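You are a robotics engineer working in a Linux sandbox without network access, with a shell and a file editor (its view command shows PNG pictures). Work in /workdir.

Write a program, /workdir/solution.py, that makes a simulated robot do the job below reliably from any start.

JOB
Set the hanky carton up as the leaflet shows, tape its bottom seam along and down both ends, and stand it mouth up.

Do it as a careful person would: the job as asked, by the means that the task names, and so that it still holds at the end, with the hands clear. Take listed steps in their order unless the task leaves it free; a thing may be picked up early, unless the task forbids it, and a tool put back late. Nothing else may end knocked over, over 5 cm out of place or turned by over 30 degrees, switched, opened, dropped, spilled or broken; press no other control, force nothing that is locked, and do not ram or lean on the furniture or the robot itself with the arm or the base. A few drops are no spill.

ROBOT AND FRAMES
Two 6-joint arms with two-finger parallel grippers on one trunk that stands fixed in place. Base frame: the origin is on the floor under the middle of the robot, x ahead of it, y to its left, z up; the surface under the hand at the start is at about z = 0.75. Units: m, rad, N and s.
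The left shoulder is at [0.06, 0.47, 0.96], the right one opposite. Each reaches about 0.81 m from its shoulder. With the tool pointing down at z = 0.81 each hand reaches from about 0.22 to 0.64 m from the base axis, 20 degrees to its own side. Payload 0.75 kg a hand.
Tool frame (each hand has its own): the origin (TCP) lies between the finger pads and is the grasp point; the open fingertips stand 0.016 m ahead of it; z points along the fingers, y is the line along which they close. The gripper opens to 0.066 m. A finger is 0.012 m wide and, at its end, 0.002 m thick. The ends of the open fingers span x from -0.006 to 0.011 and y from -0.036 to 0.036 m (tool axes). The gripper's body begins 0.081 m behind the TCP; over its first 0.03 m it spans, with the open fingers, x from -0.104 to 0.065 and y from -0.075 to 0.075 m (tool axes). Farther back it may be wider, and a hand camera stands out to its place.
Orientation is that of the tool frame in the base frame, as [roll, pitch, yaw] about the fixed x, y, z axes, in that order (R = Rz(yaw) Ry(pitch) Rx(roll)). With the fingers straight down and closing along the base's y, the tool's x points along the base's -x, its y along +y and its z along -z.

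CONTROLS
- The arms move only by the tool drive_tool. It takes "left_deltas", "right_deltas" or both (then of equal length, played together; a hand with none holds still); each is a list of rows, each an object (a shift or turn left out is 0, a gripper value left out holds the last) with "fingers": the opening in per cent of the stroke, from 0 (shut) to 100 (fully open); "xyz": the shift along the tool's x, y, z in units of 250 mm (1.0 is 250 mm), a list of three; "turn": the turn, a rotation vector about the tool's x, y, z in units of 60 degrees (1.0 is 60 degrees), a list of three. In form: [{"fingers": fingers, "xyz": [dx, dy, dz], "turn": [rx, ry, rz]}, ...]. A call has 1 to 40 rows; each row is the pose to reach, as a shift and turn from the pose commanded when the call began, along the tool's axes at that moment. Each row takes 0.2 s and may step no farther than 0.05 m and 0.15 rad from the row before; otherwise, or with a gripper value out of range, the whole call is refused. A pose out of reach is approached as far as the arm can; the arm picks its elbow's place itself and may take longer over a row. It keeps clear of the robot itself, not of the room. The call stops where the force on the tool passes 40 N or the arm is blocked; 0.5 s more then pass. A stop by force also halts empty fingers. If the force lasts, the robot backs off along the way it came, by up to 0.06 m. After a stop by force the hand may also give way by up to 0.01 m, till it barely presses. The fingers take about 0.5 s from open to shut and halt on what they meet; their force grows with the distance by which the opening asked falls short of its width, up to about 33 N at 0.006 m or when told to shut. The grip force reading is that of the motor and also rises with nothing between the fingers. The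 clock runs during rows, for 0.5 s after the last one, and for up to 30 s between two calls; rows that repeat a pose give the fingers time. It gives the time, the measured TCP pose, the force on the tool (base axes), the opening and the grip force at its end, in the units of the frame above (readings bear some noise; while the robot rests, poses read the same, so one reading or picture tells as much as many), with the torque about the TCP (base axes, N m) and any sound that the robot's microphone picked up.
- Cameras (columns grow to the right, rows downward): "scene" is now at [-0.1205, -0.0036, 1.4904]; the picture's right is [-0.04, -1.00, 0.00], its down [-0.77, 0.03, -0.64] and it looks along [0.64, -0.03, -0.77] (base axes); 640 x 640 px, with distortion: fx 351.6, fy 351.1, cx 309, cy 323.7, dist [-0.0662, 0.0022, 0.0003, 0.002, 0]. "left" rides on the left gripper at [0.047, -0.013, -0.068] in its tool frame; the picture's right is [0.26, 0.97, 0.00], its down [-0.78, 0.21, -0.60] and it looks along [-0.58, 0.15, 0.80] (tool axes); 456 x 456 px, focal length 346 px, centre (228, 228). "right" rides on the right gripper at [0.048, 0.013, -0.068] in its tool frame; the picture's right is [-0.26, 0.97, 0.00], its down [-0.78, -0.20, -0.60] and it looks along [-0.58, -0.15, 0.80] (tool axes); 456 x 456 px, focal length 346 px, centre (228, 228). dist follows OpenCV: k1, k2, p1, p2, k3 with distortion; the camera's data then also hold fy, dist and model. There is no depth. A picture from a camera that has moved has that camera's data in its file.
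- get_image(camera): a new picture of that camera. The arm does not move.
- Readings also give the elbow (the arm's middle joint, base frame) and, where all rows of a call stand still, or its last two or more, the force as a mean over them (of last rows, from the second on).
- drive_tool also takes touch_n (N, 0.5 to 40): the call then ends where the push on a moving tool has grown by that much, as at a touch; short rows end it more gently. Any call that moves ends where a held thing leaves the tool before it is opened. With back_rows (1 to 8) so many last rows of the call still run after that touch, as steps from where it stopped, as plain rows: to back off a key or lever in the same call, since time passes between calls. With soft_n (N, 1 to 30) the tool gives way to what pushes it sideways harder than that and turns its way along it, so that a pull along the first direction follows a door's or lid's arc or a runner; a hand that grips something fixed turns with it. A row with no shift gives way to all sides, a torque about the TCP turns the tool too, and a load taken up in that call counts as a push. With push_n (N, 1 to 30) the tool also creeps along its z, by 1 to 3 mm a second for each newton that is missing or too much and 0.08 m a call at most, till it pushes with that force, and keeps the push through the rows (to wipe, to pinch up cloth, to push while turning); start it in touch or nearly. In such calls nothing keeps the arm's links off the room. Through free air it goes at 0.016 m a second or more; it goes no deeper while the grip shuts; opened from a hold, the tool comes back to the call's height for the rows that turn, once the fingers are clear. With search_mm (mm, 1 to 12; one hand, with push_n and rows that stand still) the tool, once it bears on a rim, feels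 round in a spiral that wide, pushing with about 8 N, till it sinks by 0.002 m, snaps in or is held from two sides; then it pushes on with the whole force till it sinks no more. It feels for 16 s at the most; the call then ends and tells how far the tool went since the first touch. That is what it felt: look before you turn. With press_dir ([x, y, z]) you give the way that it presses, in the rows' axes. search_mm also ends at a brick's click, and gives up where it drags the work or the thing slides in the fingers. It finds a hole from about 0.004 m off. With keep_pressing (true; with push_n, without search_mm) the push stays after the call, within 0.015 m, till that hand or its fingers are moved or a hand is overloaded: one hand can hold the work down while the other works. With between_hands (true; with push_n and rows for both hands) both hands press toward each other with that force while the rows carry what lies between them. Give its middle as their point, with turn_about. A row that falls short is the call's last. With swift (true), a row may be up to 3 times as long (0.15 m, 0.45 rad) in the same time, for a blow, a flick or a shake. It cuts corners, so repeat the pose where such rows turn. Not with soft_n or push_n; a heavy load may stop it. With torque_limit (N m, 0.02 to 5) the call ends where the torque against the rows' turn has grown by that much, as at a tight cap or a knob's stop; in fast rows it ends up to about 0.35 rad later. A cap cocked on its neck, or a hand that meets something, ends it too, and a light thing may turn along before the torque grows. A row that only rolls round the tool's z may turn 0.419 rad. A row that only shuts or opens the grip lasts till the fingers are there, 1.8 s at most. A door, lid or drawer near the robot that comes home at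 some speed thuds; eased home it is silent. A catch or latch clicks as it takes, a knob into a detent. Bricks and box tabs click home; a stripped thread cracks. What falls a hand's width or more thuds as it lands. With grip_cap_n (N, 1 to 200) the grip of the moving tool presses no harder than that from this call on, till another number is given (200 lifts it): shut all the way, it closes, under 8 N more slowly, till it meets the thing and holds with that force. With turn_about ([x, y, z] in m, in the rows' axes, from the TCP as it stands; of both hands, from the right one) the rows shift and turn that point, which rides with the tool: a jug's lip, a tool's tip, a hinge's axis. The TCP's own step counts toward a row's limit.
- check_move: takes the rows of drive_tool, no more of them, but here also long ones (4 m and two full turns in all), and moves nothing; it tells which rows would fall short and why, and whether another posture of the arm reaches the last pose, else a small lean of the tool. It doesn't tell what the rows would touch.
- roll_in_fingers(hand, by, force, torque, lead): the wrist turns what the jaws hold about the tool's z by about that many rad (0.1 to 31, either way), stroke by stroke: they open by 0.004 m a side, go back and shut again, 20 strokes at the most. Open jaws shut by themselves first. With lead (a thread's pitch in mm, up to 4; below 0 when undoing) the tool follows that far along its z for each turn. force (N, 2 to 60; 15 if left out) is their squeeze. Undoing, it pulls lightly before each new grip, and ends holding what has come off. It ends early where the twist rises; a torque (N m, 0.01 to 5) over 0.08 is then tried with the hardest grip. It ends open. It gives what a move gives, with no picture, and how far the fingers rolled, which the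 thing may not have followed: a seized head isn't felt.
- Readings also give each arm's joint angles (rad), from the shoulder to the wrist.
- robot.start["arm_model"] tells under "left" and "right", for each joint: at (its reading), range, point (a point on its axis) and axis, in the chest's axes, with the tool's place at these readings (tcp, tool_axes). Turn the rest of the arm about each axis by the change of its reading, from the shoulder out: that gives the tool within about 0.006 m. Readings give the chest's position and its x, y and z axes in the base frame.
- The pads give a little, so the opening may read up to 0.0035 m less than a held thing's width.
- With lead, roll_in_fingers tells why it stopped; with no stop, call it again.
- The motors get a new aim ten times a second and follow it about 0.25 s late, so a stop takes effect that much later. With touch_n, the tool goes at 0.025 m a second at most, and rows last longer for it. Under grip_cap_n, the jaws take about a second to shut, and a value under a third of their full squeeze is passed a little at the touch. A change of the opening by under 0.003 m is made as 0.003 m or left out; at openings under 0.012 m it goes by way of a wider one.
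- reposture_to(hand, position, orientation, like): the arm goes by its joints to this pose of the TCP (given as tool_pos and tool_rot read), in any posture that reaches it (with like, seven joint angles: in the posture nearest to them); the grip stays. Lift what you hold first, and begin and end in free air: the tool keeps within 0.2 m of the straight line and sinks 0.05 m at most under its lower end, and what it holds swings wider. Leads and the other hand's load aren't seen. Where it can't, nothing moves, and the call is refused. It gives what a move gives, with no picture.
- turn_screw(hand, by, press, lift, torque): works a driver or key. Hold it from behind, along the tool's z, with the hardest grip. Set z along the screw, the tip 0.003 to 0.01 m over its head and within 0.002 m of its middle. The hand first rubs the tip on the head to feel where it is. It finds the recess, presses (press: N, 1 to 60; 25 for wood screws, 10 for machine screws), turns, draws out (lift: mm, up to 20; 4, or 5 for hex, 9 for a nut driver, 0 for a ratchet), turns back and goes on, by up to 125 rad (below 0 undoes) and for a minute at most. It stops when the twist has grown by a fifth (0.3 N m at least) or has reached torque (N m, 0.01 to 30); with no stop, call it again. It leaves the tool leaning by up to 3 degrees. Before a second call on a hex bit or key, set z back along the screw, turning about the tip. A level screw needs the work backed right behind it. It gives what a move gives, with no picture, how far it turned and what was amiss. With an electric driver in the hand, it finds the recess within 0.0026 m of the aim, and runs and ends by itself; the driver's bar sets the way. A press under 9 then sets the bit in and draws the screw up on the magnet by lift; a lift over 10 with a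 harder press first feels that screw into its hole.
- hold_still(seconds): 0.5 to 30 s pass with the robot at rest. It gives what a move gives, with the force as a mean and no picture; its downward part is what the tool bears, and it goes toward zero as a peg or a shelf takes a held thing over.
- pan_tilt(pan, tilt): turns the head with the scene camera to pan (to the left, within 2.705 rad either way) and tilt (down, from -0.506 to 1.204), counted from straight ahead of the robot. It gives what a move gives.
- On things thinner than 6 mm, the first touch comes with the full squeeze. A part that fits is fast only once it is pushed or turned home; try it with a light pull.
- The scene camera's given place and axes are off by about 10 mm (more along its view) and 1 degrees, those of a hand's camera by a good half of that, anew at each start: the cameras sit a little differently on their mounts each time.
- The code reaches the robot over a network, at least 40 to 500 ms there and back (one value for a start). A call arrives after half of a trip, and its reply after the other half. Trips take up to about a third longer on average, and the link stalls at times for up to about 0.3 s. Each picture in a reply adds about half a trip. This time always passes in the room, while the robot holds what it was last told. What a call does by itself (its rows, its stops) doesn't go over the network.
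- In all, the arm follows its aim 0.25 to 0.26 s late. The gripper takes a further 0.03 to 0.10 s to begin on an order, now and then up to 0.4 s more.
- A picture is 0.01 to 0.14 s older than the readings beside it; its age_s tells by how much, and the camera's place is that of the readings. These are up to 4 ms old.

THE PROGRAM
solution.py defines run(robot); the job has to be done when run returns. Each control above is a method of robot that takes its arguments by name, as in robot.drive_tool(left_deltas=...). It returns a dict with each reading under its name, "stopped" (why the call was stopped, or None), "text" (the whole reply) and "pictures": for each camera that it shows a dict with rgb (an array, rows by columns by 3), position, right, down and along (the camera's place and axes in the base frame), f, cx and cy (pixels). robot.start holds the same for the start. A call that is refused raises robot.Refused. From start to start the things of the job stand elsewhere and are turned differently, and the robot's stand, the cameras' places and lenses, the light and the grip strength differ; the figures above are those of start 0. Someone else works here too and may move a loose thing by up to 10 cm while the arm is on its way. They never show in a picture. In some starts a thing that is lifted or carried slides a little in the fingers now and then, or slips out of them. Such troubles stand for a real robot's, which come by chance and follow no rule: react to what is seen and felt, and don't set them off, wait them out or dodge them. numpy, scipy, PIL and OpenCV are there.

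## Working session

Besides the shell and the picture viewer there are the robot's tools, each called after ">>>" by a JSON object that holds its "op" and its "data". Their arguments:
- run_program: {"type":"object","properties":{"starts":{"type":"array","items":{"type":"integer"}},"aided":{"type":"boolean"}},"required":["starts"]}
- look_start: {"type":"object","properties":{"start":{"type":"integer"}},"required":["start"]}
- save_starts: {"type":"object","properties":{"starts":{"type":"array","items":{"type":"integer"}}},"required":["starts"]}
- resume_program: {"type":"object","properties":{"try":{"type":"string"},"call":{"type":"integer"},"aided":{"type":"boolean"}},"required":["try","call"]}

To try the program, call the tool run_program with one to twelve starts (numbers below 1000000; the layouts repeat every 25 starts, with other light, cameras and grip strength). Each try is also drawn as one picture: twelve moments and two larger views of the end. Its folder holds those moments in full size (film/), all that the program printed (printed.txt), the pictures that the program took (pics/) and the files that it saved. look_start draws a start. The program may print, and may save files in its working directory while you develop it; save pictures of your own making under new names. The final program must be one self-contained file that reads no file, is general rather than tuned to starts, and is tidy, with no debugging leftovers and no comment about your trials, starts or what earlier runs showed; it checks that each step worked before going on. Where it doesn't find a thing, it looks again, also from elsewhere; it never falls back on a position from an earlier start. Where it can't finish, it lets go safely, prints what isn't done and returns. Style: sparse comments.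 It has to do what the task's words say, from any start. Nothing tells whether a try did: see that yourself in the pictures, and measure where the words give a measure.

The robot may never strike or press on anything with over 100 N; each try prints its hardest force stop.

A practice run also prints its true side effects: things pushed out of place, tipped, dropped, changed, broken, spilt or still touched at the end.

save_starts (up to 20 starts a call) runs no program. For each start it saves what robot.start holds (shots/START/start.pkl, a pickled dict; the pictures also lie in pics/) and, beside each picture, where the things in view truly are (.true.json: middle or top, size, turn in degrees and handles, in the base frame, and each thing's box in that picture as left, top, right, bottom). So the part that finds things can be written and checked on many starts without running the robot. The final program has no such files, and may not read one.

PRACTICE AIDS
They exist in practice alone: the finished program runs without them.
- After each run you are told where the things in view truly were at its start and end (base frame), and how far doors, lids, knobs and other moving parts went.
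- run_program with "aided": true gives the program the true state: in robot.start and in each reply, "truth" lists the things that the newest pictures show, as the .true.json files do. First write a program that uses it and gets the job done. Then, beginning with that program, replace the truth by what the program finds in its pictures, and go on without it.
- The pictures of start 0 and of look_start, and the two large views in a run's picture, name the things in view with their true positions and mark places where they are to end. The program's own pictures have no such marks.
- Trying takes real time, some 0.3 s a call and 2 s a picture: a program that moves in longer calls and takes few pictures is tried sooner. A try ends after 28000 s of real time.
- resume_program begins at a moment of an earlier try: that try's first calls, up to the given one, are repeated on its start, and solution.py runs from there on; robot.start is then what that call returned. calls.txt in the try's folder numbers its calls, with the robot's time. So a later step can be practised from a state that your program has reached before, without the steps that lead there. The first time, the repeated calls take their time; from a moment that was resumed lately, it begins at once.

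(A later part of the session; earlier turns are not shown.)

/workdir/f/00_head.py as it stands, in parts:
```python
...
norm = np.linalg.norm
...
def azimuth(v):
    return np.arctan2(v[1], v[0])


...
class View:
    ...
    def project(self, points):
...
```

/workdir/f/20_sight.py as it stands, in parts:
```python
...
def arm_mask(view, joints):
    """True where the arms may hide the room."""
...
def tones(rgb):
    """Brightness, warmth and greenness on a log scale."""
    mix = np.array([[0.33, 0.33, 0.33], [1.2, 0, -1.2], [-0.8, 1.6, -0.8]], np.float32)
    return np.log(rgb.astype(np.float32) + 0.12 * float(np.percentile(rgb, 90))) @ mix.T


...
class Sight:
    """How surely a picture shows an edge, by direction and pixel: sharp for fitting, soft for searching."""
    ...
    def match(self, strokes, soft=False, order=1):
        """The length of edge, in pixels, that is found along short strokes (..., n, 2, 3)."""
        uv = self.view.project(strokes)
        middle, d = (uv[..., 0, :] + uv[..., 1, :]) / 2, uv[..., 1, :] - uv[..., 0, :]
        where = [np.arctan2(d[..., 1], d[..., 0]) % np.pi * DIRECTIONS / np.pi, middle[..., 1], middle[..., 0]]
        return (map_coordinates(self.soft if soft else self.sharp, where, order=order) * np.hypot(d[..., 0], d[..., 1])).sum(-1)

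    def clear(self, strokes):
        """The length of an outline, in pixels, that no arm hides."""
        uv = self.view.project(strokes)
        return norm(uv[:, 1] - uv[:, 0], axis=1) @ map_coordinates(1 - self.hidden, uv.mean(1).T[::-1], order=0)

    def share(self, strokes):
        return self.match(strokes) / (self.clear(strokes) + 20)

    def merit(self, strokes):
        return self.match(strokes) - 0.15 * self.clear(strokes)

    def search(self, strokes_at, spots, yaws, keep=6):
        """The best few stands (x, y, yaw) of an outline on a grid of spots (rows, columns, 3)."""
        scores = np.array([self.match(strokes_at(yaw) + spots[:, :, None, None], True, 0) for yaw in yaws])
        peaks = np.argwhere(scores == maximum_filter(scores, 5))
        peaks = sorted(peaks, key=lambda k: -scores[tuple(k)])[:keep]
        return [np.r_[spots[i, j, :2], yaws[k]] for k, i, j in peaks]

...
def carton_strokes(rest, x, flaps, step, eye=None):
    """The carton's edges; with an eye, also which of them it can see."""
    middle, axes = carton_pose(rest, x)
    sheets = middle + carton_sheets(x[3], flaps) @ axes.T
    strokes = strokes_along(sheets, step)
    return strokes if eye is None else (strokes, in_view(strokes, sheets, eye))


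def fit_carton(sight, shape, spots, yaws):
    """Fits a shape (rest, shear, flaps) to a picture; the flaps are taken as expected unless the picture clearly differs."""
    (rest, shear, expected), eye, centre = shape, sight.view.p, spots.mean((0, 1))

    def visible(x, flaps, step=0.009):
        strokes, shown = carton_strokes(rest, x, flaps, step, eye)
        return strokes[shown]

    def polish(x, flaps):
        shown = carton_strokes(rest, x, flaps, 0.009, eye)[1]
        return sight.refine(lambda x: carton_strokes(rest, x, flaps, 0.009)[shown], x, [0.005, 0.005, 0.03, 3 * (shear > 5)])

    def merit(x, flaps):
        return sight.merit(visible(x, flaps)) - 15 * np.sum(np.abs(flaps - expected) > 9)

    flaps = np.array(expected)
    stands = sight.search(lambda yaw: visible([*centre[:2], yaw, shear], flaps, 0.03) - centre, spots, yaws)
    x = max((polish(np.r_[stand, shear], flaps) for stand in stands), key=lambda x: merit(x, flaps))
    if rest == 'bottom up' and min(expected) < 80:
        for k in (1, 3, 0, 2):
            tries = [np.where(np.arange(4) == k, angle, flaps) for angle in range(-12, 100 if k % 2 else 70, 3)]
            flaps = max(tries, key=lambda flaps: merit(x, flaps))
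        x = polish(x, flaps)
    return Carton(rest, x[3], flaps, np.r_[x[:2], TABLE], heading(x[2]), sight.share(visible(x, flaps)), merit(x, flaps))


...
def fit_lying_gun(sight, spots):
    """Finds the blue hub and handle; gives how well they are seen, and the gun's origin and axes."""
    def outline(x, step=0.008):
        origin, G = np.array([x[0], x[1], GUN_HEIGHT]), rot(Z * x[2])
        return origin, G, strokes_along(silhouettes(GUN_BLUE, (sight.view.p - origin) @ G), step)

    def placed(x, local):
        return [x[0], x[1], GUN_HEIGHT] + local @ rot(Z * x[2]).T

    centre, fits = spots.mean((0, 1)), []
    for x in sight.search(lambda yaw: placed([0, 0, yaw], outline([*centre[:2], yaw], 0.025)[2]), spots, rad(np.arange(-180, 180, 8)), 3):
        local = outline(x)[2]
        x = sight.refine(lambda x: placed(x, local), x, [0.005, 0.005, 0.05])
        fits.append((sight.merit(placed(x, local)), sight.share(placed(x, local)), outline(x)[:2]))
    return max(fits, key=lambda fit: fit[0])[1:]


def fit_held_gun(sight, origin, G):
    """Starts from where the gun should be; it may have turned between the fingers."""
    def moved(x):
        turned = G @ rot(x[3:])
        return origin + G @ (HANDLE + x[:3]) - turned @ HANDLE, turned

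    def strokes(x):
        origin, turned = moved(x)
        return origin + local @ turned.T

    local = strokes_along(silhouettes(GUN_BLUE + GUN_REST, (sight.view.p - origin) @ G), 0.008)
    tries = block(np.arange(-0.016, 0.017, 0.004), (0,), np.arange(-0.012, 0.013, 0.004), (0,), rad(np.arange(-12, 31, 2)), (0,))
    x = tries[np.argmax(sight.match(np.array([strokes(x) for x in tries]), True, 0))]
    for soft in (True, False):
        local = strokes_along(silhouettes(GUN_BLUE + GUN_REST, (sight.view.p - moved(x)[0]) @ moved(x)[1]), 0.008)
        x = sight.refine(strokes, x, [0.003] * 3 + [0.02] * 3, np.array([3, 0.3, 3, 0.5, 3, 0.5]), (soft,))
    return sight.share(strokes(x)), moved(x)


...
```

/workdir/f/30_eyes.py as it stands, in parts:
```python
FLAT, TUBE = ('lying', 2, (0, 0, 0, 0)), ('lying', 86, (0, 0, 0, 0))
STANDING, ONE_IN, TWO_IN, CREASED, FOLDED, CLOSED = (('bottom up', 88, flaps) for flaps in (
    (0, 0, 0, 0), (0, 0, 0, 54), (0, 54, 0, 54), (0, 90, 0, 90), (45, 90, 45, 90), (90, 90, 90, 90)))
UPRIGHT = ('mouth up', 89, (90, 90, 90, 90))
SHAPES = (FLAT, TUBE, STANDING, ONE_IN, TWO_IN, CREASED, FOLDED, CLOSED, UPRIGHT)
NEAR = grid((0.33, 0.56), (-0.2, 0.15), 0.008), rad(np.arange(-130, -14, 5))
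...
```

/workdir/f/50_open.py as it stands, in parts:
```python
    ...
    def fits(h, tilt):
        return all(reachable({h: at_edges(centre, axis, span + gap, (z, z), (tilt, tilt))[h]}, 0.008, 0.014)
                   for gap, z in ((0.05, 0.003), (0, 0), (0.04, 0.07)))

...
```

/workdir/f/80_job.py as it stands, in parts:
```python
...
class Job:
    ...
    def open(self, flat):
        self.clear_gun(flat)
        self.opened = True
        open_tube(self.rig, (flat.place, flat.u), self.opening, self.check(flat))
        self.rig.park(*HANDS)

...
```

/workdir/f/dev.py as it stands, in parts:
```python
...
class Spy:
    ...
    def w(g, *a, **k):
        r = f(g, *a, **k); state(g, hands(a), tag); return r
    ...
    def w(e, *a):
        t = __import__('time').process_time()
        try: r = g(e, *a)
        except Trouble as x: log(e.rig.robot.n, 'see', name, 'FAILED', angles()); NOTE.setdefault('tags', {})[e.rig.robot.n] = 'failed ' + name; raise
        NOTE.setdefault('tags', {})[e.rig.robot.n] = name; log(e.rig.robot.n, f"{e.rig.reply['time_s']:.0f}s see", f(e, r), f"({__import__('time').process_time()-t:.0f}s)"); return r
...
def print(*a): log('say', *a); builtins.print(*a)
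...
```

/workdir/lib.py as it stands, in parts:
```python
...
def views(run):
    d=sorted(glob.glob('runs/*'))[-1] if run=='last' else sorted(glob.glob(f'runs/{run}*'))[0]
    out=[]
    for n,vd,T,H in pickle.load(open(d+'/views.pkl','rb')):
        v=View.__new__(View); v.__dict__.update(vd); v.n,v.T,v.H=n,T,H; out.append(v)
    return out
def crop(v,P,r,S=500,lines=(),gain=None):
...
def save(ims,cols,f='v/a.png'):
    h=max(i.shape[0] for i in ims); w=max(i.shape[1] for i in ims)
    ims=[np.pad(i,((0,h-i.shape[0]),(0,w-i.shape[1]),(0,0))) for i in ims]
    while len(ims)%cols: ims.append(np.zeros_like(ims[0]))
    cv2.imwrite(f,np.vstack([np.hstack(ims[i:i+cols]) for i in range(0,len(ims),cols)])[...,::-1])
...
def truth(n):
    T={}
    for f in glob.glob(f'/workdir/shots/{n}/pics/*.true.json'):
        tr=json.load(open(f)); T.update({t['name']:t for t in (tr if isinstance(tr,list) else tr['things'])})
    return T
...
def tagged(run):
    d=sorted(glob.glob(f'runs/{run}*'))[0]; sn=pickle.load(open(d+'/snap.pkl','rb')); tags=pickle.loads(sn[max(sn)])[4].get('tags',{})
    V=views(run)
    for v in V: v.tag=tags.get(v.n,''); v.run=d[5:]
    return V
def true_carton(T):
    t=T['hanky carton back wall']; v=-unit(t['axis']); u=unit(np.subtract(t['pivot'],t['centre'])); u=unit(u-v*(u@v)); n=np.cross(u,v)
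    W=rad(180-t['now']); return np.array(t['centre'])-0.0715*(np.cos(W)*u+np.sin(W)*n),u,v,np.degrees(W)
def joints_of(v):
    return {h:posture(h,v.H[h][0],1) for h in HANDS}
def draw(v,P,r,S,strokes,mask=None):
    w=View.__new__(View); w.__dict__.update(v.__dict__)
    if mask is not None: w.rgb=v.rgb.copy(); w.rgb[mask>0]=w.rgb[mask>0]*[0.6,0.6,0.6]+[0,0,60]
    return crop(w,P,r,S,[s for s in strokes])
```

```bash
cd /workdir; grep -B1 -A22 "step fold_right" runs/076_start107/log.txt | head -52 | sed 's/ [0-9]*s / /' | cut -c1-175; echo;  grep " see \|step" runs/076_start107/log.txt | sed -n 16,36p | cut -c1-150;  grep " see \|step" runs/076_start100/log.txt | sed -n 14,26p | cut -c1-150
```

```text
129 see bottom up [397 -3] -92 W91 [ 0  0  3 51] q0.35/190 d[3 -8] -0 W=90 lB=49  (13s)
say step fold_right
-- hold_back
130 sw l[474 34 1033] e[-1 -0 -0] F[-6 5 -2] w50 W=90 lB=49 [323 6 875] -91/90
131 see bottom up [397 -3] -92 W91 [ 0  0  3 51] q0.31/167 d[2 -9] 0 W=90 lB=49  (6s)
132 m l[475 34 977] e[1 -0 -1] F[1 -1 1] W=90 lB=49 [323 6 875] -91/90
133 g l[474 33 978] e[0 -1 -0] F[2 0 1] w2 W=87 bB=-2 lB=49 [323 14 879] -92/92
-- fold_short
134 sw r[439 -167 990] e[1 -1 1] F[1 2 1] w0 W=87 bB=-2 lB=49 [323 13 879] -92/92
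136 m r[440 -131 992] e[-0 1 -1] F[-3 -0 0] W=87 bB=-2 lB=49 [323 13 879] -92/92
137 m r[442 -129 994] e[1 -2 1] F[-3 -2 0] W=87 bB=-2 lB=49 [323 14 879] -92/92
138 m r[441 -115 993] e[-0 -0 -0] F[-3 -5 2] l[473 33 977] e[-1 -1 -1] F[-0 3 -1] W=86 bB=-2 lB=49 rB=12 [323 16 879] -92/91
139 m r[440 -99 984] e[0 -1 -3] F[-3 -5 2] l[473 34 978] e[-1 -0 0] F[-2 5 -2] W=86 bB=-3 lB=49 rB=28 [323 20 878] -93/91
140 m r[438 -85 970] e[4 -3 -3] F[-1 -4 4] l[473 33 978] e[-1 -1 0] F[1 1 0] W=86 bB=-4 lB=49 rB=52 [323 22 876] -93/90
141 m r[427 -79 947] e[5 -6 -2] F[1 -2 2] l[473 32 978] e[-1 -2 0] F[1 0 2] W=88 bB=-4 lB=49 rB=88 [322 17 876] -94/90
142 m r[407 -73 936] e[-4 6 7] F[-3 -2 2] l[474 32 978] e[0 -2 0] F[-2 0 1] W=88 bB=-4 lB=49 rB=104 bT=2 [324 12 876] -92/90
143 m r[411 -95 1039] e[-0 -2 0] F[1 0 -3] W=86 bB=-3 lB=49 rB=52 [325 16 878] -91/91
144 g l[475 33 978] e[1 -0 -0] F[-5 3 -1] w30 W=86 lB=49 rB=52 [323 16 875] -91/90
145 m l[481 134 1048] e[2 1 1] F[6 -3 2] W=86 lB=49 rB=52 [323 16 875] -91/90
146 see bottom up [398 0] -92 W85 [-3  3  3 48] q0.33/176 d[3 -11] 1 W=86 lB=49 rB=52  (10s)
say step fold_right
-- hold_back
147 sw l[473 39 1033] e[-1 1 -0] F[-5 3 -1] w50 W=86 lB=49 rB=52 [323 16 875] -91/90
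148 see bottom up [398 0] -92 W85 [-3  3  3 48] q0.33/172 d[3 -11] 0 W=86 lB=49 rB=52  (7s)
150 m l[473 37 978] e[-1 -1 0] F[-1 0 0] W=86 lB=49 rB=52 [323 16 875] -91/90
151 g l[474 36 978] e[-0 -2 -0] F[3 -1 6] w3 W=92 lB=50 rB=52 [320 12 883] -96/93
-- fold_short
152 sw r[441 -162 992] e[-0 0 3] F[-0 0 1] w0 W=92 lB=50 rB=52 [320 12 883] -96/93
153 m r[441 -128 994] e[-1 0 1] F[-3 -1 0] W=92 lB=50 rB=52 [320 12 883] -96/93
154 m r[443 -124 994] e[1 -1 1] F[-2 -2 -0] W=92 lB=50 rB=52 [320 12 883] -96/93
155 m r[438 -106 992] e[-5 4 -1] F[-2 -2 -0] l[472 34 978] e[-1 -4 -0] F[3 -1 3] W=92 lB=50 rB=52 [319 11 882] -96/92
156 m r[436 -88 983] e[-6 6 -4] F[-3 -3 -0] l[470 32 978] e[-3 -6 -0] F[-6 3 -2] W=93 lB=50 rB=52 [316 7 883] -95/93
157 m r[436 -78 965] e[2 1 -8] F[-2 -3 2] l[471 31 978] e[-3 -7 -0] F[-3 2 -1] W=93 lB=50 rB=67 [316 3 884] -94/94
158 m r[433 -72 950] e[9 -3 1] F[-0 -2 6] l[470 31 978] e[-4 -7 -0] F[-8 3 -0] W=93 lB=50 rB=85 [315 4 883] -94/93
159 m r[409 -71 936] e[-4 4 7] F[-2 -1 4] l[476 34 977] e[2 -5 -1] F[-5 1 0] W=93 fB=-2 lB=50 rB=105 bT=4 [323 -1 883] -91/93
160 m r[410 -90 1039] e[-2 -1 0] F[1 1 -1] W=93 lB=50 rB=55 bT=3 [326 -2 885] -90/94
161 g l[481 37 977] e[7 -2 -1] F[-1 -0 1] w30 W=90 lB=50 rB=55 [323 0 876] -88/90
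162 m l[484 136 1047] e[1 -0 -1] F[4 -3 2] W=89 lB=49 rB=55 [325 0 875] -87/90
163 see bottom up [398 -5] -87 W89 [-3  9  3 48] q0.30/139 d[2 -10] 1 W=89 lB=49 rB=55  (10s)
say step fold_right
-- hold_back
164 sw l[471 38 1032] e[-0 0 -1] F[-5 4 -1] w50 W=89 lB=49 rB=55 [325 0 875] -87/90
165 see bottom up [398 -5] -88 W90 [-3  9  3 48] q0.30/138 d[2 -9] 0 W=89 lB=49 rB=55  (5s)
166 m l[471 38 979] e[-0 0 1] F[0 -1 2] W=89 lB=49 rB=55 [325 0 875] -87/90
167 g l[471 38 977] e[-0 -0 -1] F[2 -2 4] w2 W=87 lB=49 rB=55 [322 7 881] -88/92
-- fold_short
168 sw r[452 -165 991] e[-2 -1 2] F[0 1 2] w0 W=87 lB=49 rB=55 [322 7 881] -88/92
170 m r[452 -130 993] e[-0 0 -0] F[-3 -0 -0] W=87 lB=49 rB=55 [322 7 881] -88/92
171 m r[454 -126 994] e[2 -1 0] F[-3 -1 -0] W=87 lB=49 rB=55 [322 7 881] -88/92
172 m r[446 -107 991] e[-6 6 -1] F[-3 -3 0] l[468 33 978] e[-3 -5 -0] F[2 -0 3] W=87 bB=-2 lB=49 rB=55 [320 2 878] -87/91
173 m r[445 -89 981] e[-4 7 -5] F[-2 -2 -0] l[468 30 978] e[-4 -8 0] F[-4 4 -2] W=87 bB=-2 lB=49 rB=55 [320 -1 879] -87/91
174 m r[441 -79 965] e[0 2 -8] F[-2 -2 1] l[469 29 979] e[-2 -9 1] F[-6 4 0] W=87 bB=-2 lB=49 rB=67 [321 -1 879] -87/91

say step fold_left
112 293s see bottom up [398 -4] -92 W85 [0 0 3 0] q0.34/189 d[2 -10] 0 W=85   (6s)
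116 302s see bottom up [394 -11] -91 W82 [ 0 -3  3  0] q0.31/151 d[1 -16] -0 W=87   (6s)
129 324s see bottom up [397 -3] -92 W91 [ 0  0  3 51] q0.35/190 d[3 -8] -0 W=90 lB=49  (13s)
say step fold_right
131 339s see bottom up [397 -3] -92 W91 [ 0  0  3 51] q0.31/167 d[2 -9] 0 W=90 lB=49  (6s)
146 364s see bottom up [398 0] -92 W85 [-3  3  3 48] q0.33/176 d[3 -11] 1 W=86 lB=49 rB=52  (10s)
say step fold_right
148 376s see bottom up [398 0] -92 W85 [-3  3  3 48] q0.33/172 d[3 -11] 0 W=86 lB=49 rB=52  (7s)
163 399s see bottom up [398 -5] -87 W89 [-3  9  3 48] q0.30/139 d[2 -10] 1 W=89 lB=49 rB=55  (10s)
say step fold_right
165 410s see bottom up [398 -5] -88 W90 [-3  9  3 48] q0.30/138 d[2 -9] 0 W=89 lB=49 rB=55  (5s)
180 433s see bottom up [400 -5] -86 W86 [-3  9  3 48] q0.31/148 d[3 -10] 1 W=87 lB=49 rB=57  (10s)
say step fold_right
182 444s see bottom up [400 -5] -87 W87 [-3  9  3 48] q0.30/143 d[3 -10] 0 W=87 lB=49 rB=57  (5s)
196 466s see bottom up [403 -8] -85 W92 [ 0 57  0 51] q0.34/174 d[-2 -9] -0 W=92 lB=49 rB=58  (7s)
say step crease
198 477s see bottom up [403 -8] -86 W92 [ 0 57  0 51] q0.33/160 d[-2 -9] -1 W=92 lB=49 rB=58  (6s)
209 496s see bottom up [399 -7] -85 W89 [ 0 93  0 93] q0.30/135 d[-1 -10] -0 W=89 lB=91 rB=91  (8s)
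say step slide
212 510s see bottom up [399 -7] -86 W90 [ 0 93  0 93] q0.31/151 d[-1 -9] -0 W=89 lB=91 rB=91  (5s)
92 237s see bottom up [392 -5] -89 W86 [0 0 0 0] q0.32/174 d[-0 -2] 2 W=86   (7s)
104 260s see bottom up [400 -5] -91 W89 [ 0  0  3 51] q0.30/161 d[2 -1] 1 W=89 lB=51  (10s)
say step fold_right
106 273s see bottom up [399 -5] -91 W89 [ 0  0  3 51] q0.29/156 d[2 -1] 1 W=89 lB=51  (6s)
121 298s see bottom up [410 -2] -92 W88 [ 0  6  0 51] q0.32/174 d[-2 -2] 1 W=88 lB=51 rB=55  (11s)
say step fold_right
123 310s see bottom up [410 -2] -92 W88 [ 0  6  0 51] q0.30/160 d[-2 -1] 1 W=88 lB=51 rB=55  (7s)
139 336s see bottom up [413 -3] -91 W86 [ 0 57  0 51] q0.31/165 d[-1 -1] 1 W=86 lB=51 rB=56  (10s)
say step crease
141 350s see bottom up [412 -3] -90 W86 [ 0 57  0 51] q0.29/139 d[-1 -1] 1 W=86 lB=51 rB=56  (6s)
152 369s see bottom up [408 -4] -90 W89 [ 0 93  0 90] q0.28/124 d[-2 -1] 1 W=89 lB=91 rB=91  (10s)
say step slide
155 385s see bottom up [408 -4] -89 W89 [ 0 93  0 90] q0.29/147 d[-2 -1] 2 W=89 lB=91 rB=91  (5s)
```

```bash
cd /workdir; cat > t3.py <<'E'
from lib import *
import sys
ims=[]
for run,n in (('076_start107',146),('076_start100',121)):
    v=next(v for v in tagged(run) if v.n==n)
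    s=Sight(v,arm_mask(v,joints_of(v)),tones(v.rgb))
    c=true_carton(v.T)[0]+0.05*Z
    ims.append(crop(v,c,70,420))
    for shape in (ONE_IN,TWO_IN):
        f=fit_carton(s,shape,*NEAR); print(run,v.n,f.flaps,round(f.seen,2),round(f.merit))
        if shape==TWO_IN: f=f._replace(flaps=np.array([0,54,0,50]))
        st,sh=carton_strokes(f.rest,[*f.place[:2],azimuth(f.u),f.shear],f.flaps,0.009,v.p)
        print(s.merit(st[sh]))
        ims.append(draw(v,c,70,420,st[sh]))
save(ims,3)
E
python3 t3.py; cat ev.py
```

```text
076_start107 146 [ 0  3  0 51] 0.3 148
147.8329802029747
076_start107 146 [ 0 54  0 48] 0.31 150
142.978510613538
076_start100 121 [ 0  6  0 51] 0.32 174
173.77794658354875
076_start100 121 [ 0 54  0 51] 0.32 173
174.04076178248698
from lib import *
import time
def flaps_true(T): return np.array([T.get(f'hanky carton {n} bottom flap',{}).get('now',0) for n in ('front','right','back','left')])
NAMES='FLAT TUBE STANDING ONE_IN TWO_IN CREASED FOLDED CLOSED UPRIGHT'.split()
if __name__=='__main__':
  for r in sys.argv[1].split(','):
    V=[v for v in tagged(r) if v.tag in('box','tube','end')]+[v for v in tagged(r) if v.tag=='flat'][:1]; last=None
    for v in V:
        c,u,m,W=true_carton(v.T); fl=flaps_true(v.T); key=(v.tag,tuple((fl/20).round()),round(azimuth(u)*3))
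        if key==last: continue
        last=key; S=Sight(v,arm_mask(v,joints_of(v)),tones(v.rgb)); t=time.time()
        F=[fit_carton(S,s,*NEAR) for s in SHAPES]; o=np.argsort([-f.merit for f in F]); b=F[o[0]]
        print(r[9:],v.n,v.tag,fl.round(0),'->',b.flaps,f'd{((b.place-c)[:2]*1000).round(0)} {np.degrees(wrap(azimuth(b.u)-azimuth(u))):.0f}',' '.join(f'{NAMES[k][:4]}:{F[k].merit:.0f}/{F[k].seen:.2f}' for k in o[:5]),flush=True)
```

View /workdir/v/a.png

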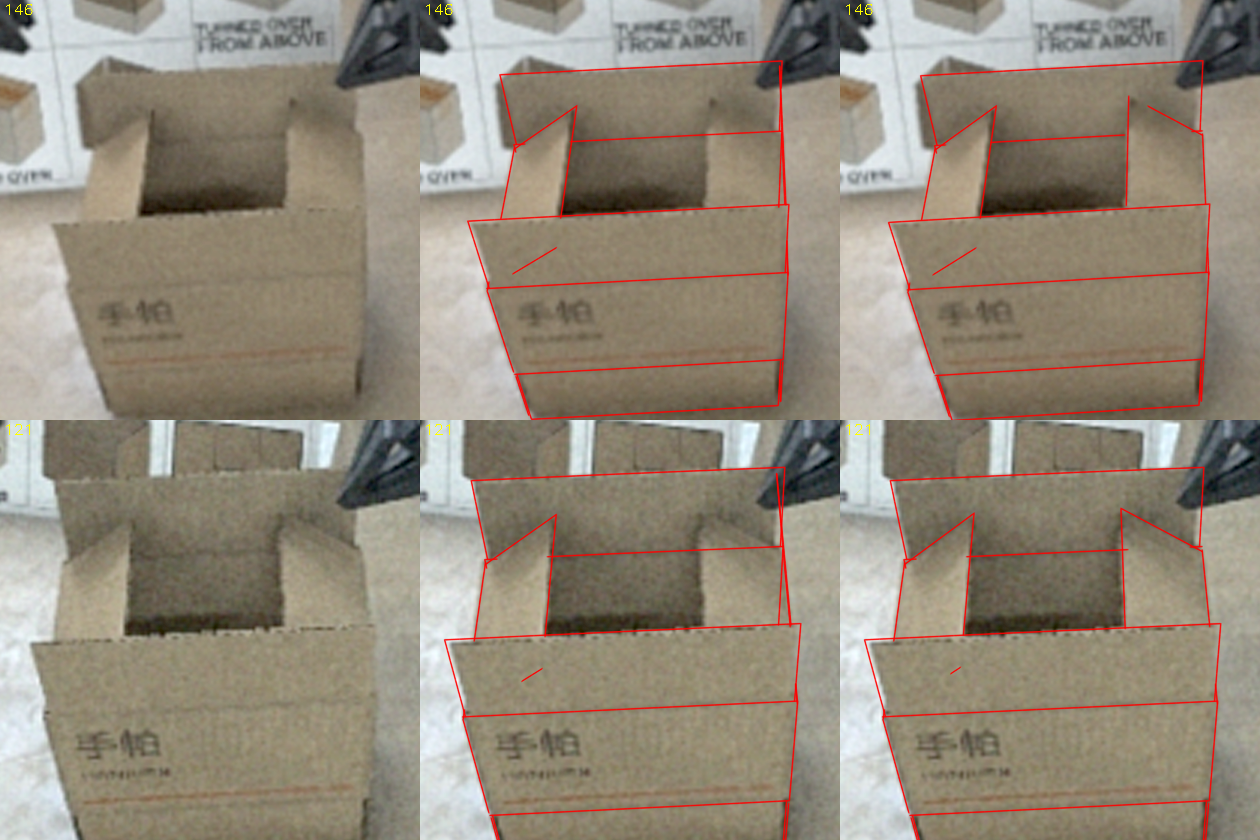

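```bash
cd /workdir; python3 - <<'E'
s=open('f/20_sight.py').read()
old=s[s.index("    def clear(self, strokes):"):s.index("    def search(self")]
new='''    def rate(self, strokes):
        """The share of an outline that is seen, and its merit; strokes that fall on each other count once."""
        uv = self.view.project(strokes)
        middle, d = uv.mean(1), uv[:, 1] - uv[:, 0]
        length = norm(d, axis=1) + 1e-6
        along, across = d / length[:, None], d[:, ::-1] * [1, -1] / length[:, None]
        ahead, aside = (middle @ axis.T - (middle * axis).sum(1) for axis in (along, across))
        overlap = np.clip((length[:, None] + length) / 2 - np.abs(ahead), 0, np.minimum(length[:, None], length)) / length
        weight = 1 / np.maximum((overlap * np.exp(-(aside / 2.5) ** 2) * (along @ along.T) ** 16).sum(0), 1)
        found = self.match(strokes[:, None]) @ weight
        clear = (length * map_coordinates(1 - self.hidden, middle.T[::-1], order=0)) @ weight
        return found / (clear + 20), found - 0.15 * clear

'''
s=s.replace(old,new)
s=s.replace("return sight.merit(visible(x, flaps)) - 15","return sight.rate(visible(x, flaps))[1] - 15")
s=s.replace("sight.share(visible(x, flaps)), merit(x, flaps))","sight.rate(visible(x, flaps))[0], merit(x, flaps))")
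s=s.replace("""        fits.append((sight.merit(placed(x, local)), sight.share(placed(x, local)), outline(x)[:2]))
    return max(fits, key=lambda fit: fit[0])[1:]""","""        fits.append((*sight.rate(placed(x, local)), outline(x)[:2]))
    return max(fits, key=lambda fit: fit[1])[::2]""")
s=s.replace("return sight.share(strokes(x)), moved(x)","return sight.rate(strokes(x))[0], moved(x)")
open('f/20_sight.py','w').write(s)
E
cat > ev.py <<'E'
from lib import *
import time
def flaps_true(T): return np.array([T.get(f'hanky carton {n} bottom flap',{}).get('now',0) for n in ('front','right','back','left')])
NAMES='FLAT TUBE STANDING ONE_IN TWO_IN CREASED FOLDED CLOSED UPRIGHT'.split()
if __name__=='__main__':
  for r in sys.argv[1].split(','):
    V=[v for v in tagged(r) if v.tag=='carton']; done=set()
    for v in V:
        c,u,m,W=true_carton(v.T); fl=flaps_true(v.T)
        k=(0 if W<20 else 1) if abs(m[2])<0.5 else 8 if m[2]>0 else 2+int(np.argmin([np.abs(np.array(s[2])-fl).sum() for s in SHAPES[2:8]]))
        key=(k,round(azimuth(u)*1.2),v.H['left'][0][0][1]>0.3 and k==7)
        if key in done or k==0: continue
        done.add(key); S=Sight(v,arm_mask(v,joints_of(v)),tones(v.rgb))
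        F={j:fit_carton(S,SHAPES[j],*NEAR) for j in (k-1,k,k+1) if j<9}; b=max(F.values(),key=lambda f:f.merit)
        bad=np.abs(b.flaps-fl).max()>20 and 1<k<8 or b.rest!=SHAPES[k][0]
        print('BAD' if bad else '   ',r[9:],v.n,NAMES[k][:4],b.flaps,f'd{((b.place-c)[:2]*1000).round(0)}',' '.join(f'{f.merit:.0f}/{f.seen:.2f}' for f in F.values()),flush=True)
E
export OMP_NUM_THREADS=1; (python3 ev.py 076_start107,076_start101,076_start104,074_start27 > /tmp/e1 2>&1 &  python3 ev.py 076_start100,076_start103,076_start108,076_start105 > /tmp/e2 2>&1; wait); cat /tmp/e1 /tmp/e2 | sed 's/  */ /g' | head -90
```

```text
 107 99 TUBE [0 0 0 0] d[ 1. -6.] 25/0.18 148/0.31 29/0.20
 107 110 STAN [0 6 3 3] d[ 2. -8.] 54/0.21 168/0.34 156/0.33
 107 129 ONE_ [ 0 0 3 51] d[ 3. -8.] 141/0.34 156/0.34 143/0.32
 107 146 TWO_ [ 0 54 0 48] d[ -1. -11.] 103/0.28 127/0.29 97/0.29
 107 209 CREA [ 0 93 0 93] d[ -1. -10.] 85/0.28 114/0.29 98/0.30
 107 218 CREA [ 0 90 0 90] d[-1. -9.] 238/0.40 267/0.39 212/0.39
 107 229 FOLD [45 90 48 90] d[ 0. -9.] 305/0.52 326/0.51 179/0.38
 107 243 CLOS [90 90 90 90] d[ 0. -9.] 120/0.33 144/0.39 78/0.25
 101 63 TUBE [0 0 0 0] d[3. 1.] -6/0.14 184/0.33 20/0.19
 101 75 STAN [0 0 3 0] d[ 3. -1.] -1/0.15 160/0.32 145/0.32
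 101 93 ONE_ [ 0 0 3 51] d[ 3. -1.] 130/0.31 146/0.31 138/0.30
 101 111 TWO_ [ 0 54 0 48] d[ 1. -2.] 116/0.29 131/0.29 101/0.29
 101 124 CREA [ 0 96 3 84] d[ 3. -1.] 80/0.25 107/0.28 83/0.27
 101 134 CREA [ 0 93 0 90] d[3. 0.] 277/0.42 307/0.42 277/0.42
 101 147 FOLD [48 93 48 93] d[5. 0.] 327/0.53 350/0.52 146/0.33
 101 162 CLOS [90 90 90 90] d[5. 0.] 128/0.33 161/0.41 98/0.27
BAD 101 218 CLOS [12 96 66 87] d[4. 0.] 240/0.41 220/0.42 145/0.29
 101 244 UPRI [90 90 90 90] d[ 1. -2.] 97/0.27 129/0.28
 104 75 TUBE [0 0 0 0] d[ 5. -1.] -14/0.13 247/0.38 62/0.23
 104 87 STAN [ 0 -6 0 0] d[ 4. -4.] -8/0.14 230/0.36 215/0.36
 104 106 ONE_ [ 0 -3 0 51] d[ 5. -4.] 169/0.34 184/0.34 169/0.34
 104 124 TWO_ [ 0 54 0 51] d[ 3. -1.] 154/0.32 157/0.31 139/0.32
 104 137 CREA [ 0 84 0 93] d[ 2. -3.] 94/0.27 123/0.29 104/0.29
 104 147 CREA [ 0 90 0 90] d[ 3. -2.] 309/0.43 338/0.43 287/0.42
 104 161 FOLD [45 90 45 90] d[ 4. -3.] 337/0.51 367/0.51 170/0.35
 104 176 CLOS [90 90 90 90] d[ 3. -3.] 163/0.37 207/0.46 77/0.24
BAD 104 228 CLOS [12 99 66 90] d[ 3. -3.] 312/0.46 241/0.43 100/0.24
 104 254 UPRI [90 90 90 90] d[ 5. -3.] 136/0.31 216/0.35
 27 82 TUBE [0 0 0 0] d[ 5. -1.] 15/0.16 209/0.37 51/0.21
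 27 93 STAN [0 0 0 0] d[ 6. -3.] -14/0.13 212/0.38 207/0.40
 27 111 ONE_ [ 0 -3 0 54] d[ 6. -4.] 180/0.36 186/0.35 180/0.36
 27 147 TWO_ [ 0 54 0 57] d[ 4. -4.] 186/0.38 201/0.38 171/0.38
 27 160 CREA [ 0 84 0 93] d[ 3. -3.] 143/0.38 173/0.38 144/0.36
 27 171 CREA [ 0 90 0 90] d[ 5. -3.] 349/0.51 379/0.51 348/0.50
 27 185 FOLD [48 90 45 90] d[ 5. -2.] 352/0.57 383/0.57 225/0.45
 27 199 CLOS [90 90 90 90] d[ 5. -2.] 193/0.44 226/0.54 129/0.33
BAD 27 256 CLOS [15 42 66 87] d[ 5. -2.] 310/0.51 274/0.51 179/0.34
 100 74 TUBE [0 0 0 0] d[1. 2.] 11/0.16 153/0.29 -14/0.13
 100 86 STAN [0 6 0 0] d[ 0. -0.] -43/0.10 148/0.29 134/0.29
 100 104 ONE_ [ 0 -3 3 51] d[3. 0.] 110/0.28 130/0.28 116/0.28
 100 121 TWO_ [ 0 54 0 51] d[-2. -1.] 144/0.31 154/0.31 129/0.31
 100 152 CREA [ 0 93 0 90] d[-2. -1.] 69/0.26 99/0.26 80/0.26
 100 162 CREA [ 0 90 0 90] d[-0. 0.] 272/0.39 302/0.40 272/0.39
 100 175 FOLD [45 93 45 93] d[ 3. -0.] 275/0.44 318/0.45 118/0.28
 100 189 CLOS [90 90 90 90] d[ 2. -1.] 116/0.30 144/0.36 50/0.21
BAD 100 245 CLOS [12 96 66 87] d[1. 0.] 264/0.41 211/0.39 113/0.25
 100 271 UPRI [90 90 90 90] d[-1. -1.] 84/0.24 127/0.27
 103 77 TUBE [0 0 0 0] d[ 5. -1.] 37/0.18 255/0.39 36/0.19
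 103 88 STAN [0 3 0 0] d[ 5. -3.] 4/0.15 223/0.37 201/0.36
 103 107 ONE_ [ 0 -3 0 51] d[ 4. -2.] 172/0.33 192/0.34 177/0.34
 103 124 TWO_ [ 0 45 0 51] d[ 2. -2.] 156/0.32 172/0.32 165/0.34
 103 136 CREA [ 0 93 0 93] d[ 3. -4.] 120/0.31 147/0.31 118/0.30
 103 146 CREA [ 0 90 0 90] d[ 5. -2.] 361/0.46 392/0.46 361/0.46
 103 161 FOLD [48 90 48 93] d[ 7. -3.] 376/0.54 411/0.54 196/0.38
 103 175 CLOS [90 90 90 90] d[ 6. -3.] 192/0.40 227/0.48 123/0.30
BAD 103 228 CLOS [12 42 66 87] d[ 5. -2.] 342/0.48 307/0.49 82/0.22
 103 253 UPRI [90 90 90 90] d[ 5. -4.] 128/0.30 209/0.34
 108 61 TUBE [0 0 0 0] d[-1. -4.] 25/0.17 119/0.28 36/0.21
 108 73 STAN [0 3 3 3] d[ 1. -5.] -52/0.08 139/0.31 124/0.31
 108 91 ONE_ [ 0 0 3 54] d[ 1. -5.] 110/0.29 125/0.31 110/0.31
 108 109 TWO_ [ 0 54 0 51] d[-4. -7.] 77/0.26 92/0.26 17/0.17
 108 122 CREA [ 0 90 3 93] d[-1. -7.] 51/0.24 76/0.25 41/0.23
 108 133 CREA [ 0 93 0 90] d[-2. -5.] 162/0.34 195/0.34 162/0.34
 108 145 FOLD [45 93 48 90] d[ 0. -5.] 222/0.44 251/0.44 126/0.33
 108 159 CLOS [90 90 90 90] d[-1. -3.] 85/0.29 105/0.34 50/0.22
BAD 108 214 CLOS [15 99 66 87] d[-1. -4.] 203/0.41 166/0.38 51/0.20
 108 240 UPRI [90 90 90 90] d[-6. -7.] 96/0.28 127/0.29
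 105 93 TUBE [0 0 0 0] d[ 4. -1.] -27/0.11 183/0.36 78/0.25
 105 105 STAN [ 0 -3 0 0] d[7. 0.] 16/0.17 173/0.35 158/0.35
 105 124 ONE_ [ 0 0 0 54] d[ 7. -0.] 156/0.37 171/0.37 156/0.37
 105 142 TWO_ [ 0 54 0 54] d[ 3. -2.] 160/0.37 175/0.37 149/0.38
 105 155 CREA [ 0 93 0 96] d[ 5. -0.] 109/0.34 139/0.34 116/0.34
 105 166 CREA [ 0 90 0 90] d[ 3. -0.] 281/0.47 308/0.47 281/0.47
 105 180 FOLD [45 93 42 93] d[5. 0.] 240/0.50 275/0.51 120/0.32
 105 195 CLOS [90 90 90 90] d[ 5. -0.] 150/0.41 194/0.50 109/0.31
BAD 105 248 CLOS [ 6 96 69 87] d[ 5. -1.] 259/0.48 231/0.48 221/0.40
 105 274 UPRI [90 90 90 90] d[ 5. -1.] 119/0.32 164/0.35
```

```bash
cd /workdir; cat > t3.py <<'E'
from lib import *
import sys
ims=[]
for run,n,shape in (('076_start108',122,CREASED),('076_start108',109,TWO_IN),('076_start100',152,CREASED)):
    v=next(v for v in tagged(run) if v.n==n)
    s=Sight(v,arm_mask(v,joints_of(v)),tones(v.rgb))
    c=true_carton(v.T)[0]+0.03*Z
    ims.append(crop(v,c,90,400))
    f=fit_carton(s,shape,*NEAR)
    st,sh=carton_strokes(f.rest,[*f.place[:2],azimuth(f.u),f.shear],f.flaps,0.009,v.p)
    ims.append(draw(v,c,90,400,st[sh]))
save(ims[::2]+ims[1::2],3)
V=[v for v in views('076_start108') if v.name=='scene']
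for a,b in zip(V,V[1:]):
    if b.n==a.n+1: d=a.rgb[300:400,250:400].astype(float)-b.rgb[300:400,250:400]; print(a.n,d.std()/1.41,a.rgb[300:400,250:400].mean())
E
python3 t3.py
```

```text
27 1.652799322256413 71.40226666666666
28 1.63413664425411 71.76713333333333
29 1.6380412770377006 71.75928888888889
214 1.6128074656456997 63.80868888888889
215 1.610243301445789 63.84222222222222
240 1.622982096167021 53.00317777777778
```

View /workdir/v/a.png

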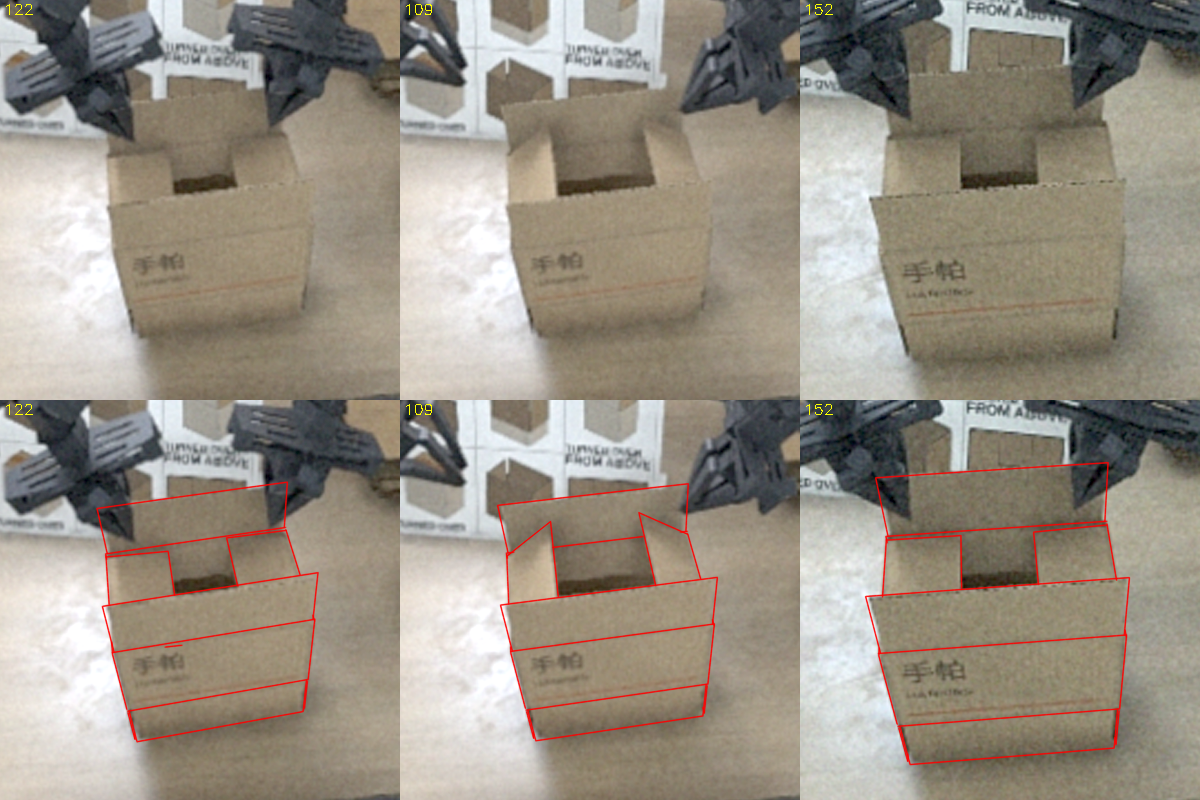

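```bash
cd /workdir; cat > t3.py <<'E'
from lib import *
for run,ns,shape in (('076_start108',(214,215,216),CLOSED),('076_start108',(28,29,30),FLAT),('076_start100',(245,246,247),CLOSED)):
    V=[v for v in tagged(run) if v.n in ns]; v=V[0]
    for k in (1,3):
        rgb=np.mean([w.rgb for w in V[:k]],0)
        for least in (0.04,0.025):
            s=Sight(v,arm_mask(v,joints_of(v)),tones(rgb),least)
            F=[fit_carton(s,sh,*NEAR) for sh in (shape,UPRIGHT,TUBE)]; print(run,k,least,*[f'{f.seen:.2f}/{f.merit:.0f}' for f in F])
print([t for t in truth(0).values() if 'gun' in t['name']])
E
python3 t3.py
```

```text
076_start108 1 0.04 0.38/166 0.20/51 0.14/-3
076_start108 1 0.025 0.38/170 0.21/53 0.14/-2
076_start108 3 0.04 0.43/201 0.22/68 0.15/5
076_start108 3 0.025 0.44/209 0.23/72 0.15/5
076_start108 1 0.04 0.32/146 0.13/-15 0.16/14
076_start108 1 0.025 0.33/151 0.13/-12 0.16/14
076_start108 3 0.04 0.36/177 0.14/-5 0.16/14
076_start108 3 0.025 0.37/187 0.15/-1 0.15/6
076_start100 1 0.04 0.39/211 0.25/113 0.13/-17
076_start100 1 0.025 0.39/215 0.25/115 0.13/-15
076_start100 3 0.04 0.45/271 0.30/170 0.15/-2
076_start100 3 0.025 0.46/279 0.30/175 0.14/-11
[{'name': 'blue tape gun', 'centre': [0.463, -0.285, 0.779], 'size': [0.307, 0.125, 0.058], 'yaw': 10.0, 'tilt': 0, 'foot_top_z': [0.75, 0.808], 'handles': [[0.374, -0.318, 0.779]]}]
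```

```bash
cd /workdir; for d in runs/074* runs/076*; do grep -A7 "step fold_left" $d/log.txt | grep -E " see | g r" | head -3 | sed -E 's/^[0-9]+ [0-9]+s //; s/see bottom up //; s/\[[ 0-9-]*\] q[^ ]* //; s/g r.*(w[0-9]+)/| \1/; s/\([0-9]+s\)//' | tr '\n' ' '; echo; done; grep -A3 "step fold_left" runs/076_start107/log.txt | head -4
```

```text
[399 -5] -92 W86 d[7 -3] 0 W=86    | w2 W=86  [314 -2 875] -88/90 [389 15] -89 W104 d[4 18] -1 W=86    
[401 -7] -91 W85 d[4 -4] 1 W=85    | w2 W=87  [319 -3 875] -88/90 [393 15] -89 W104 d[1 18] 1 W=87    
[404 -0] -93 W86 d[3 3] 2 W=86    | w2 W=87  [326 -1 875] -91/90 [401 -2] -91 W87 d[3 3] 1 W=87    
[399 -3] -92 W86 d[0 -0] 1 W=86    | w2 W=86  [320 -2 876] -89/90 [392 -5] -89 W86 d[-0 -2] 2 W=86    
[396 -2] -92 W86 d[2 -1] 1 W=85    | w2 W=86  [318 -1 876] -90/90 [392 -7] -90 W86 d[3 -3] 0 W=86    
[397 -3] -92 W81 d[5 -3] 2 W=81    | w2 W=83  [310 1 875] -87/90 [386 -6] -87 W84 d[5 -4] 0 W=83    
[398 -4] -92 W84 d[4 -3] 0 W=84    | w2 W=85  [317 -1 875] -89/90 [392 -7] -90 W85 d[4 -3] -0 W=85    
[425 0] -92 W87 d[7 0] 0 W=87    | w2 W=88  [344 3 875] -90/90 [422 -0] -91 W87 d[6 -2] -0 W=88    
[398 -4] -92 W85 d[2 -10] 0 W=85    | w2 W=87  [321 7 875] -89/90 [394 -11] -91 W82 d[1 -16] -0 W=87    
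[399 -5] -91 W87 d[1 -6] 0 W=86    | w2 W=88  [323 -3 875] -88/90 [394 -8] -88 W88 d[-0 -6] -0 W=88    
[402 0] -91 W84 d[-0 4] 2 W=84    | w2 W=86  [324 -1 875] -88/90 [395 1] -88 W85 d[-1 3] 1 W=86    
say step fold_left
111 293s sw r[385 -111 1034] e[1 -1 2] F[4 4 1] w50 W=85  [324 12 875] -91/90
112 293s see bottom up [398 -4] -92 W85 [0 0 3 0] q0.34/189 d[2 -10] 0 W=85   (6s)
114 301s m r[384 -111 977] e[-0 -0 -0] F[0 0 3] W=85  [324 12 875] -91/90
```

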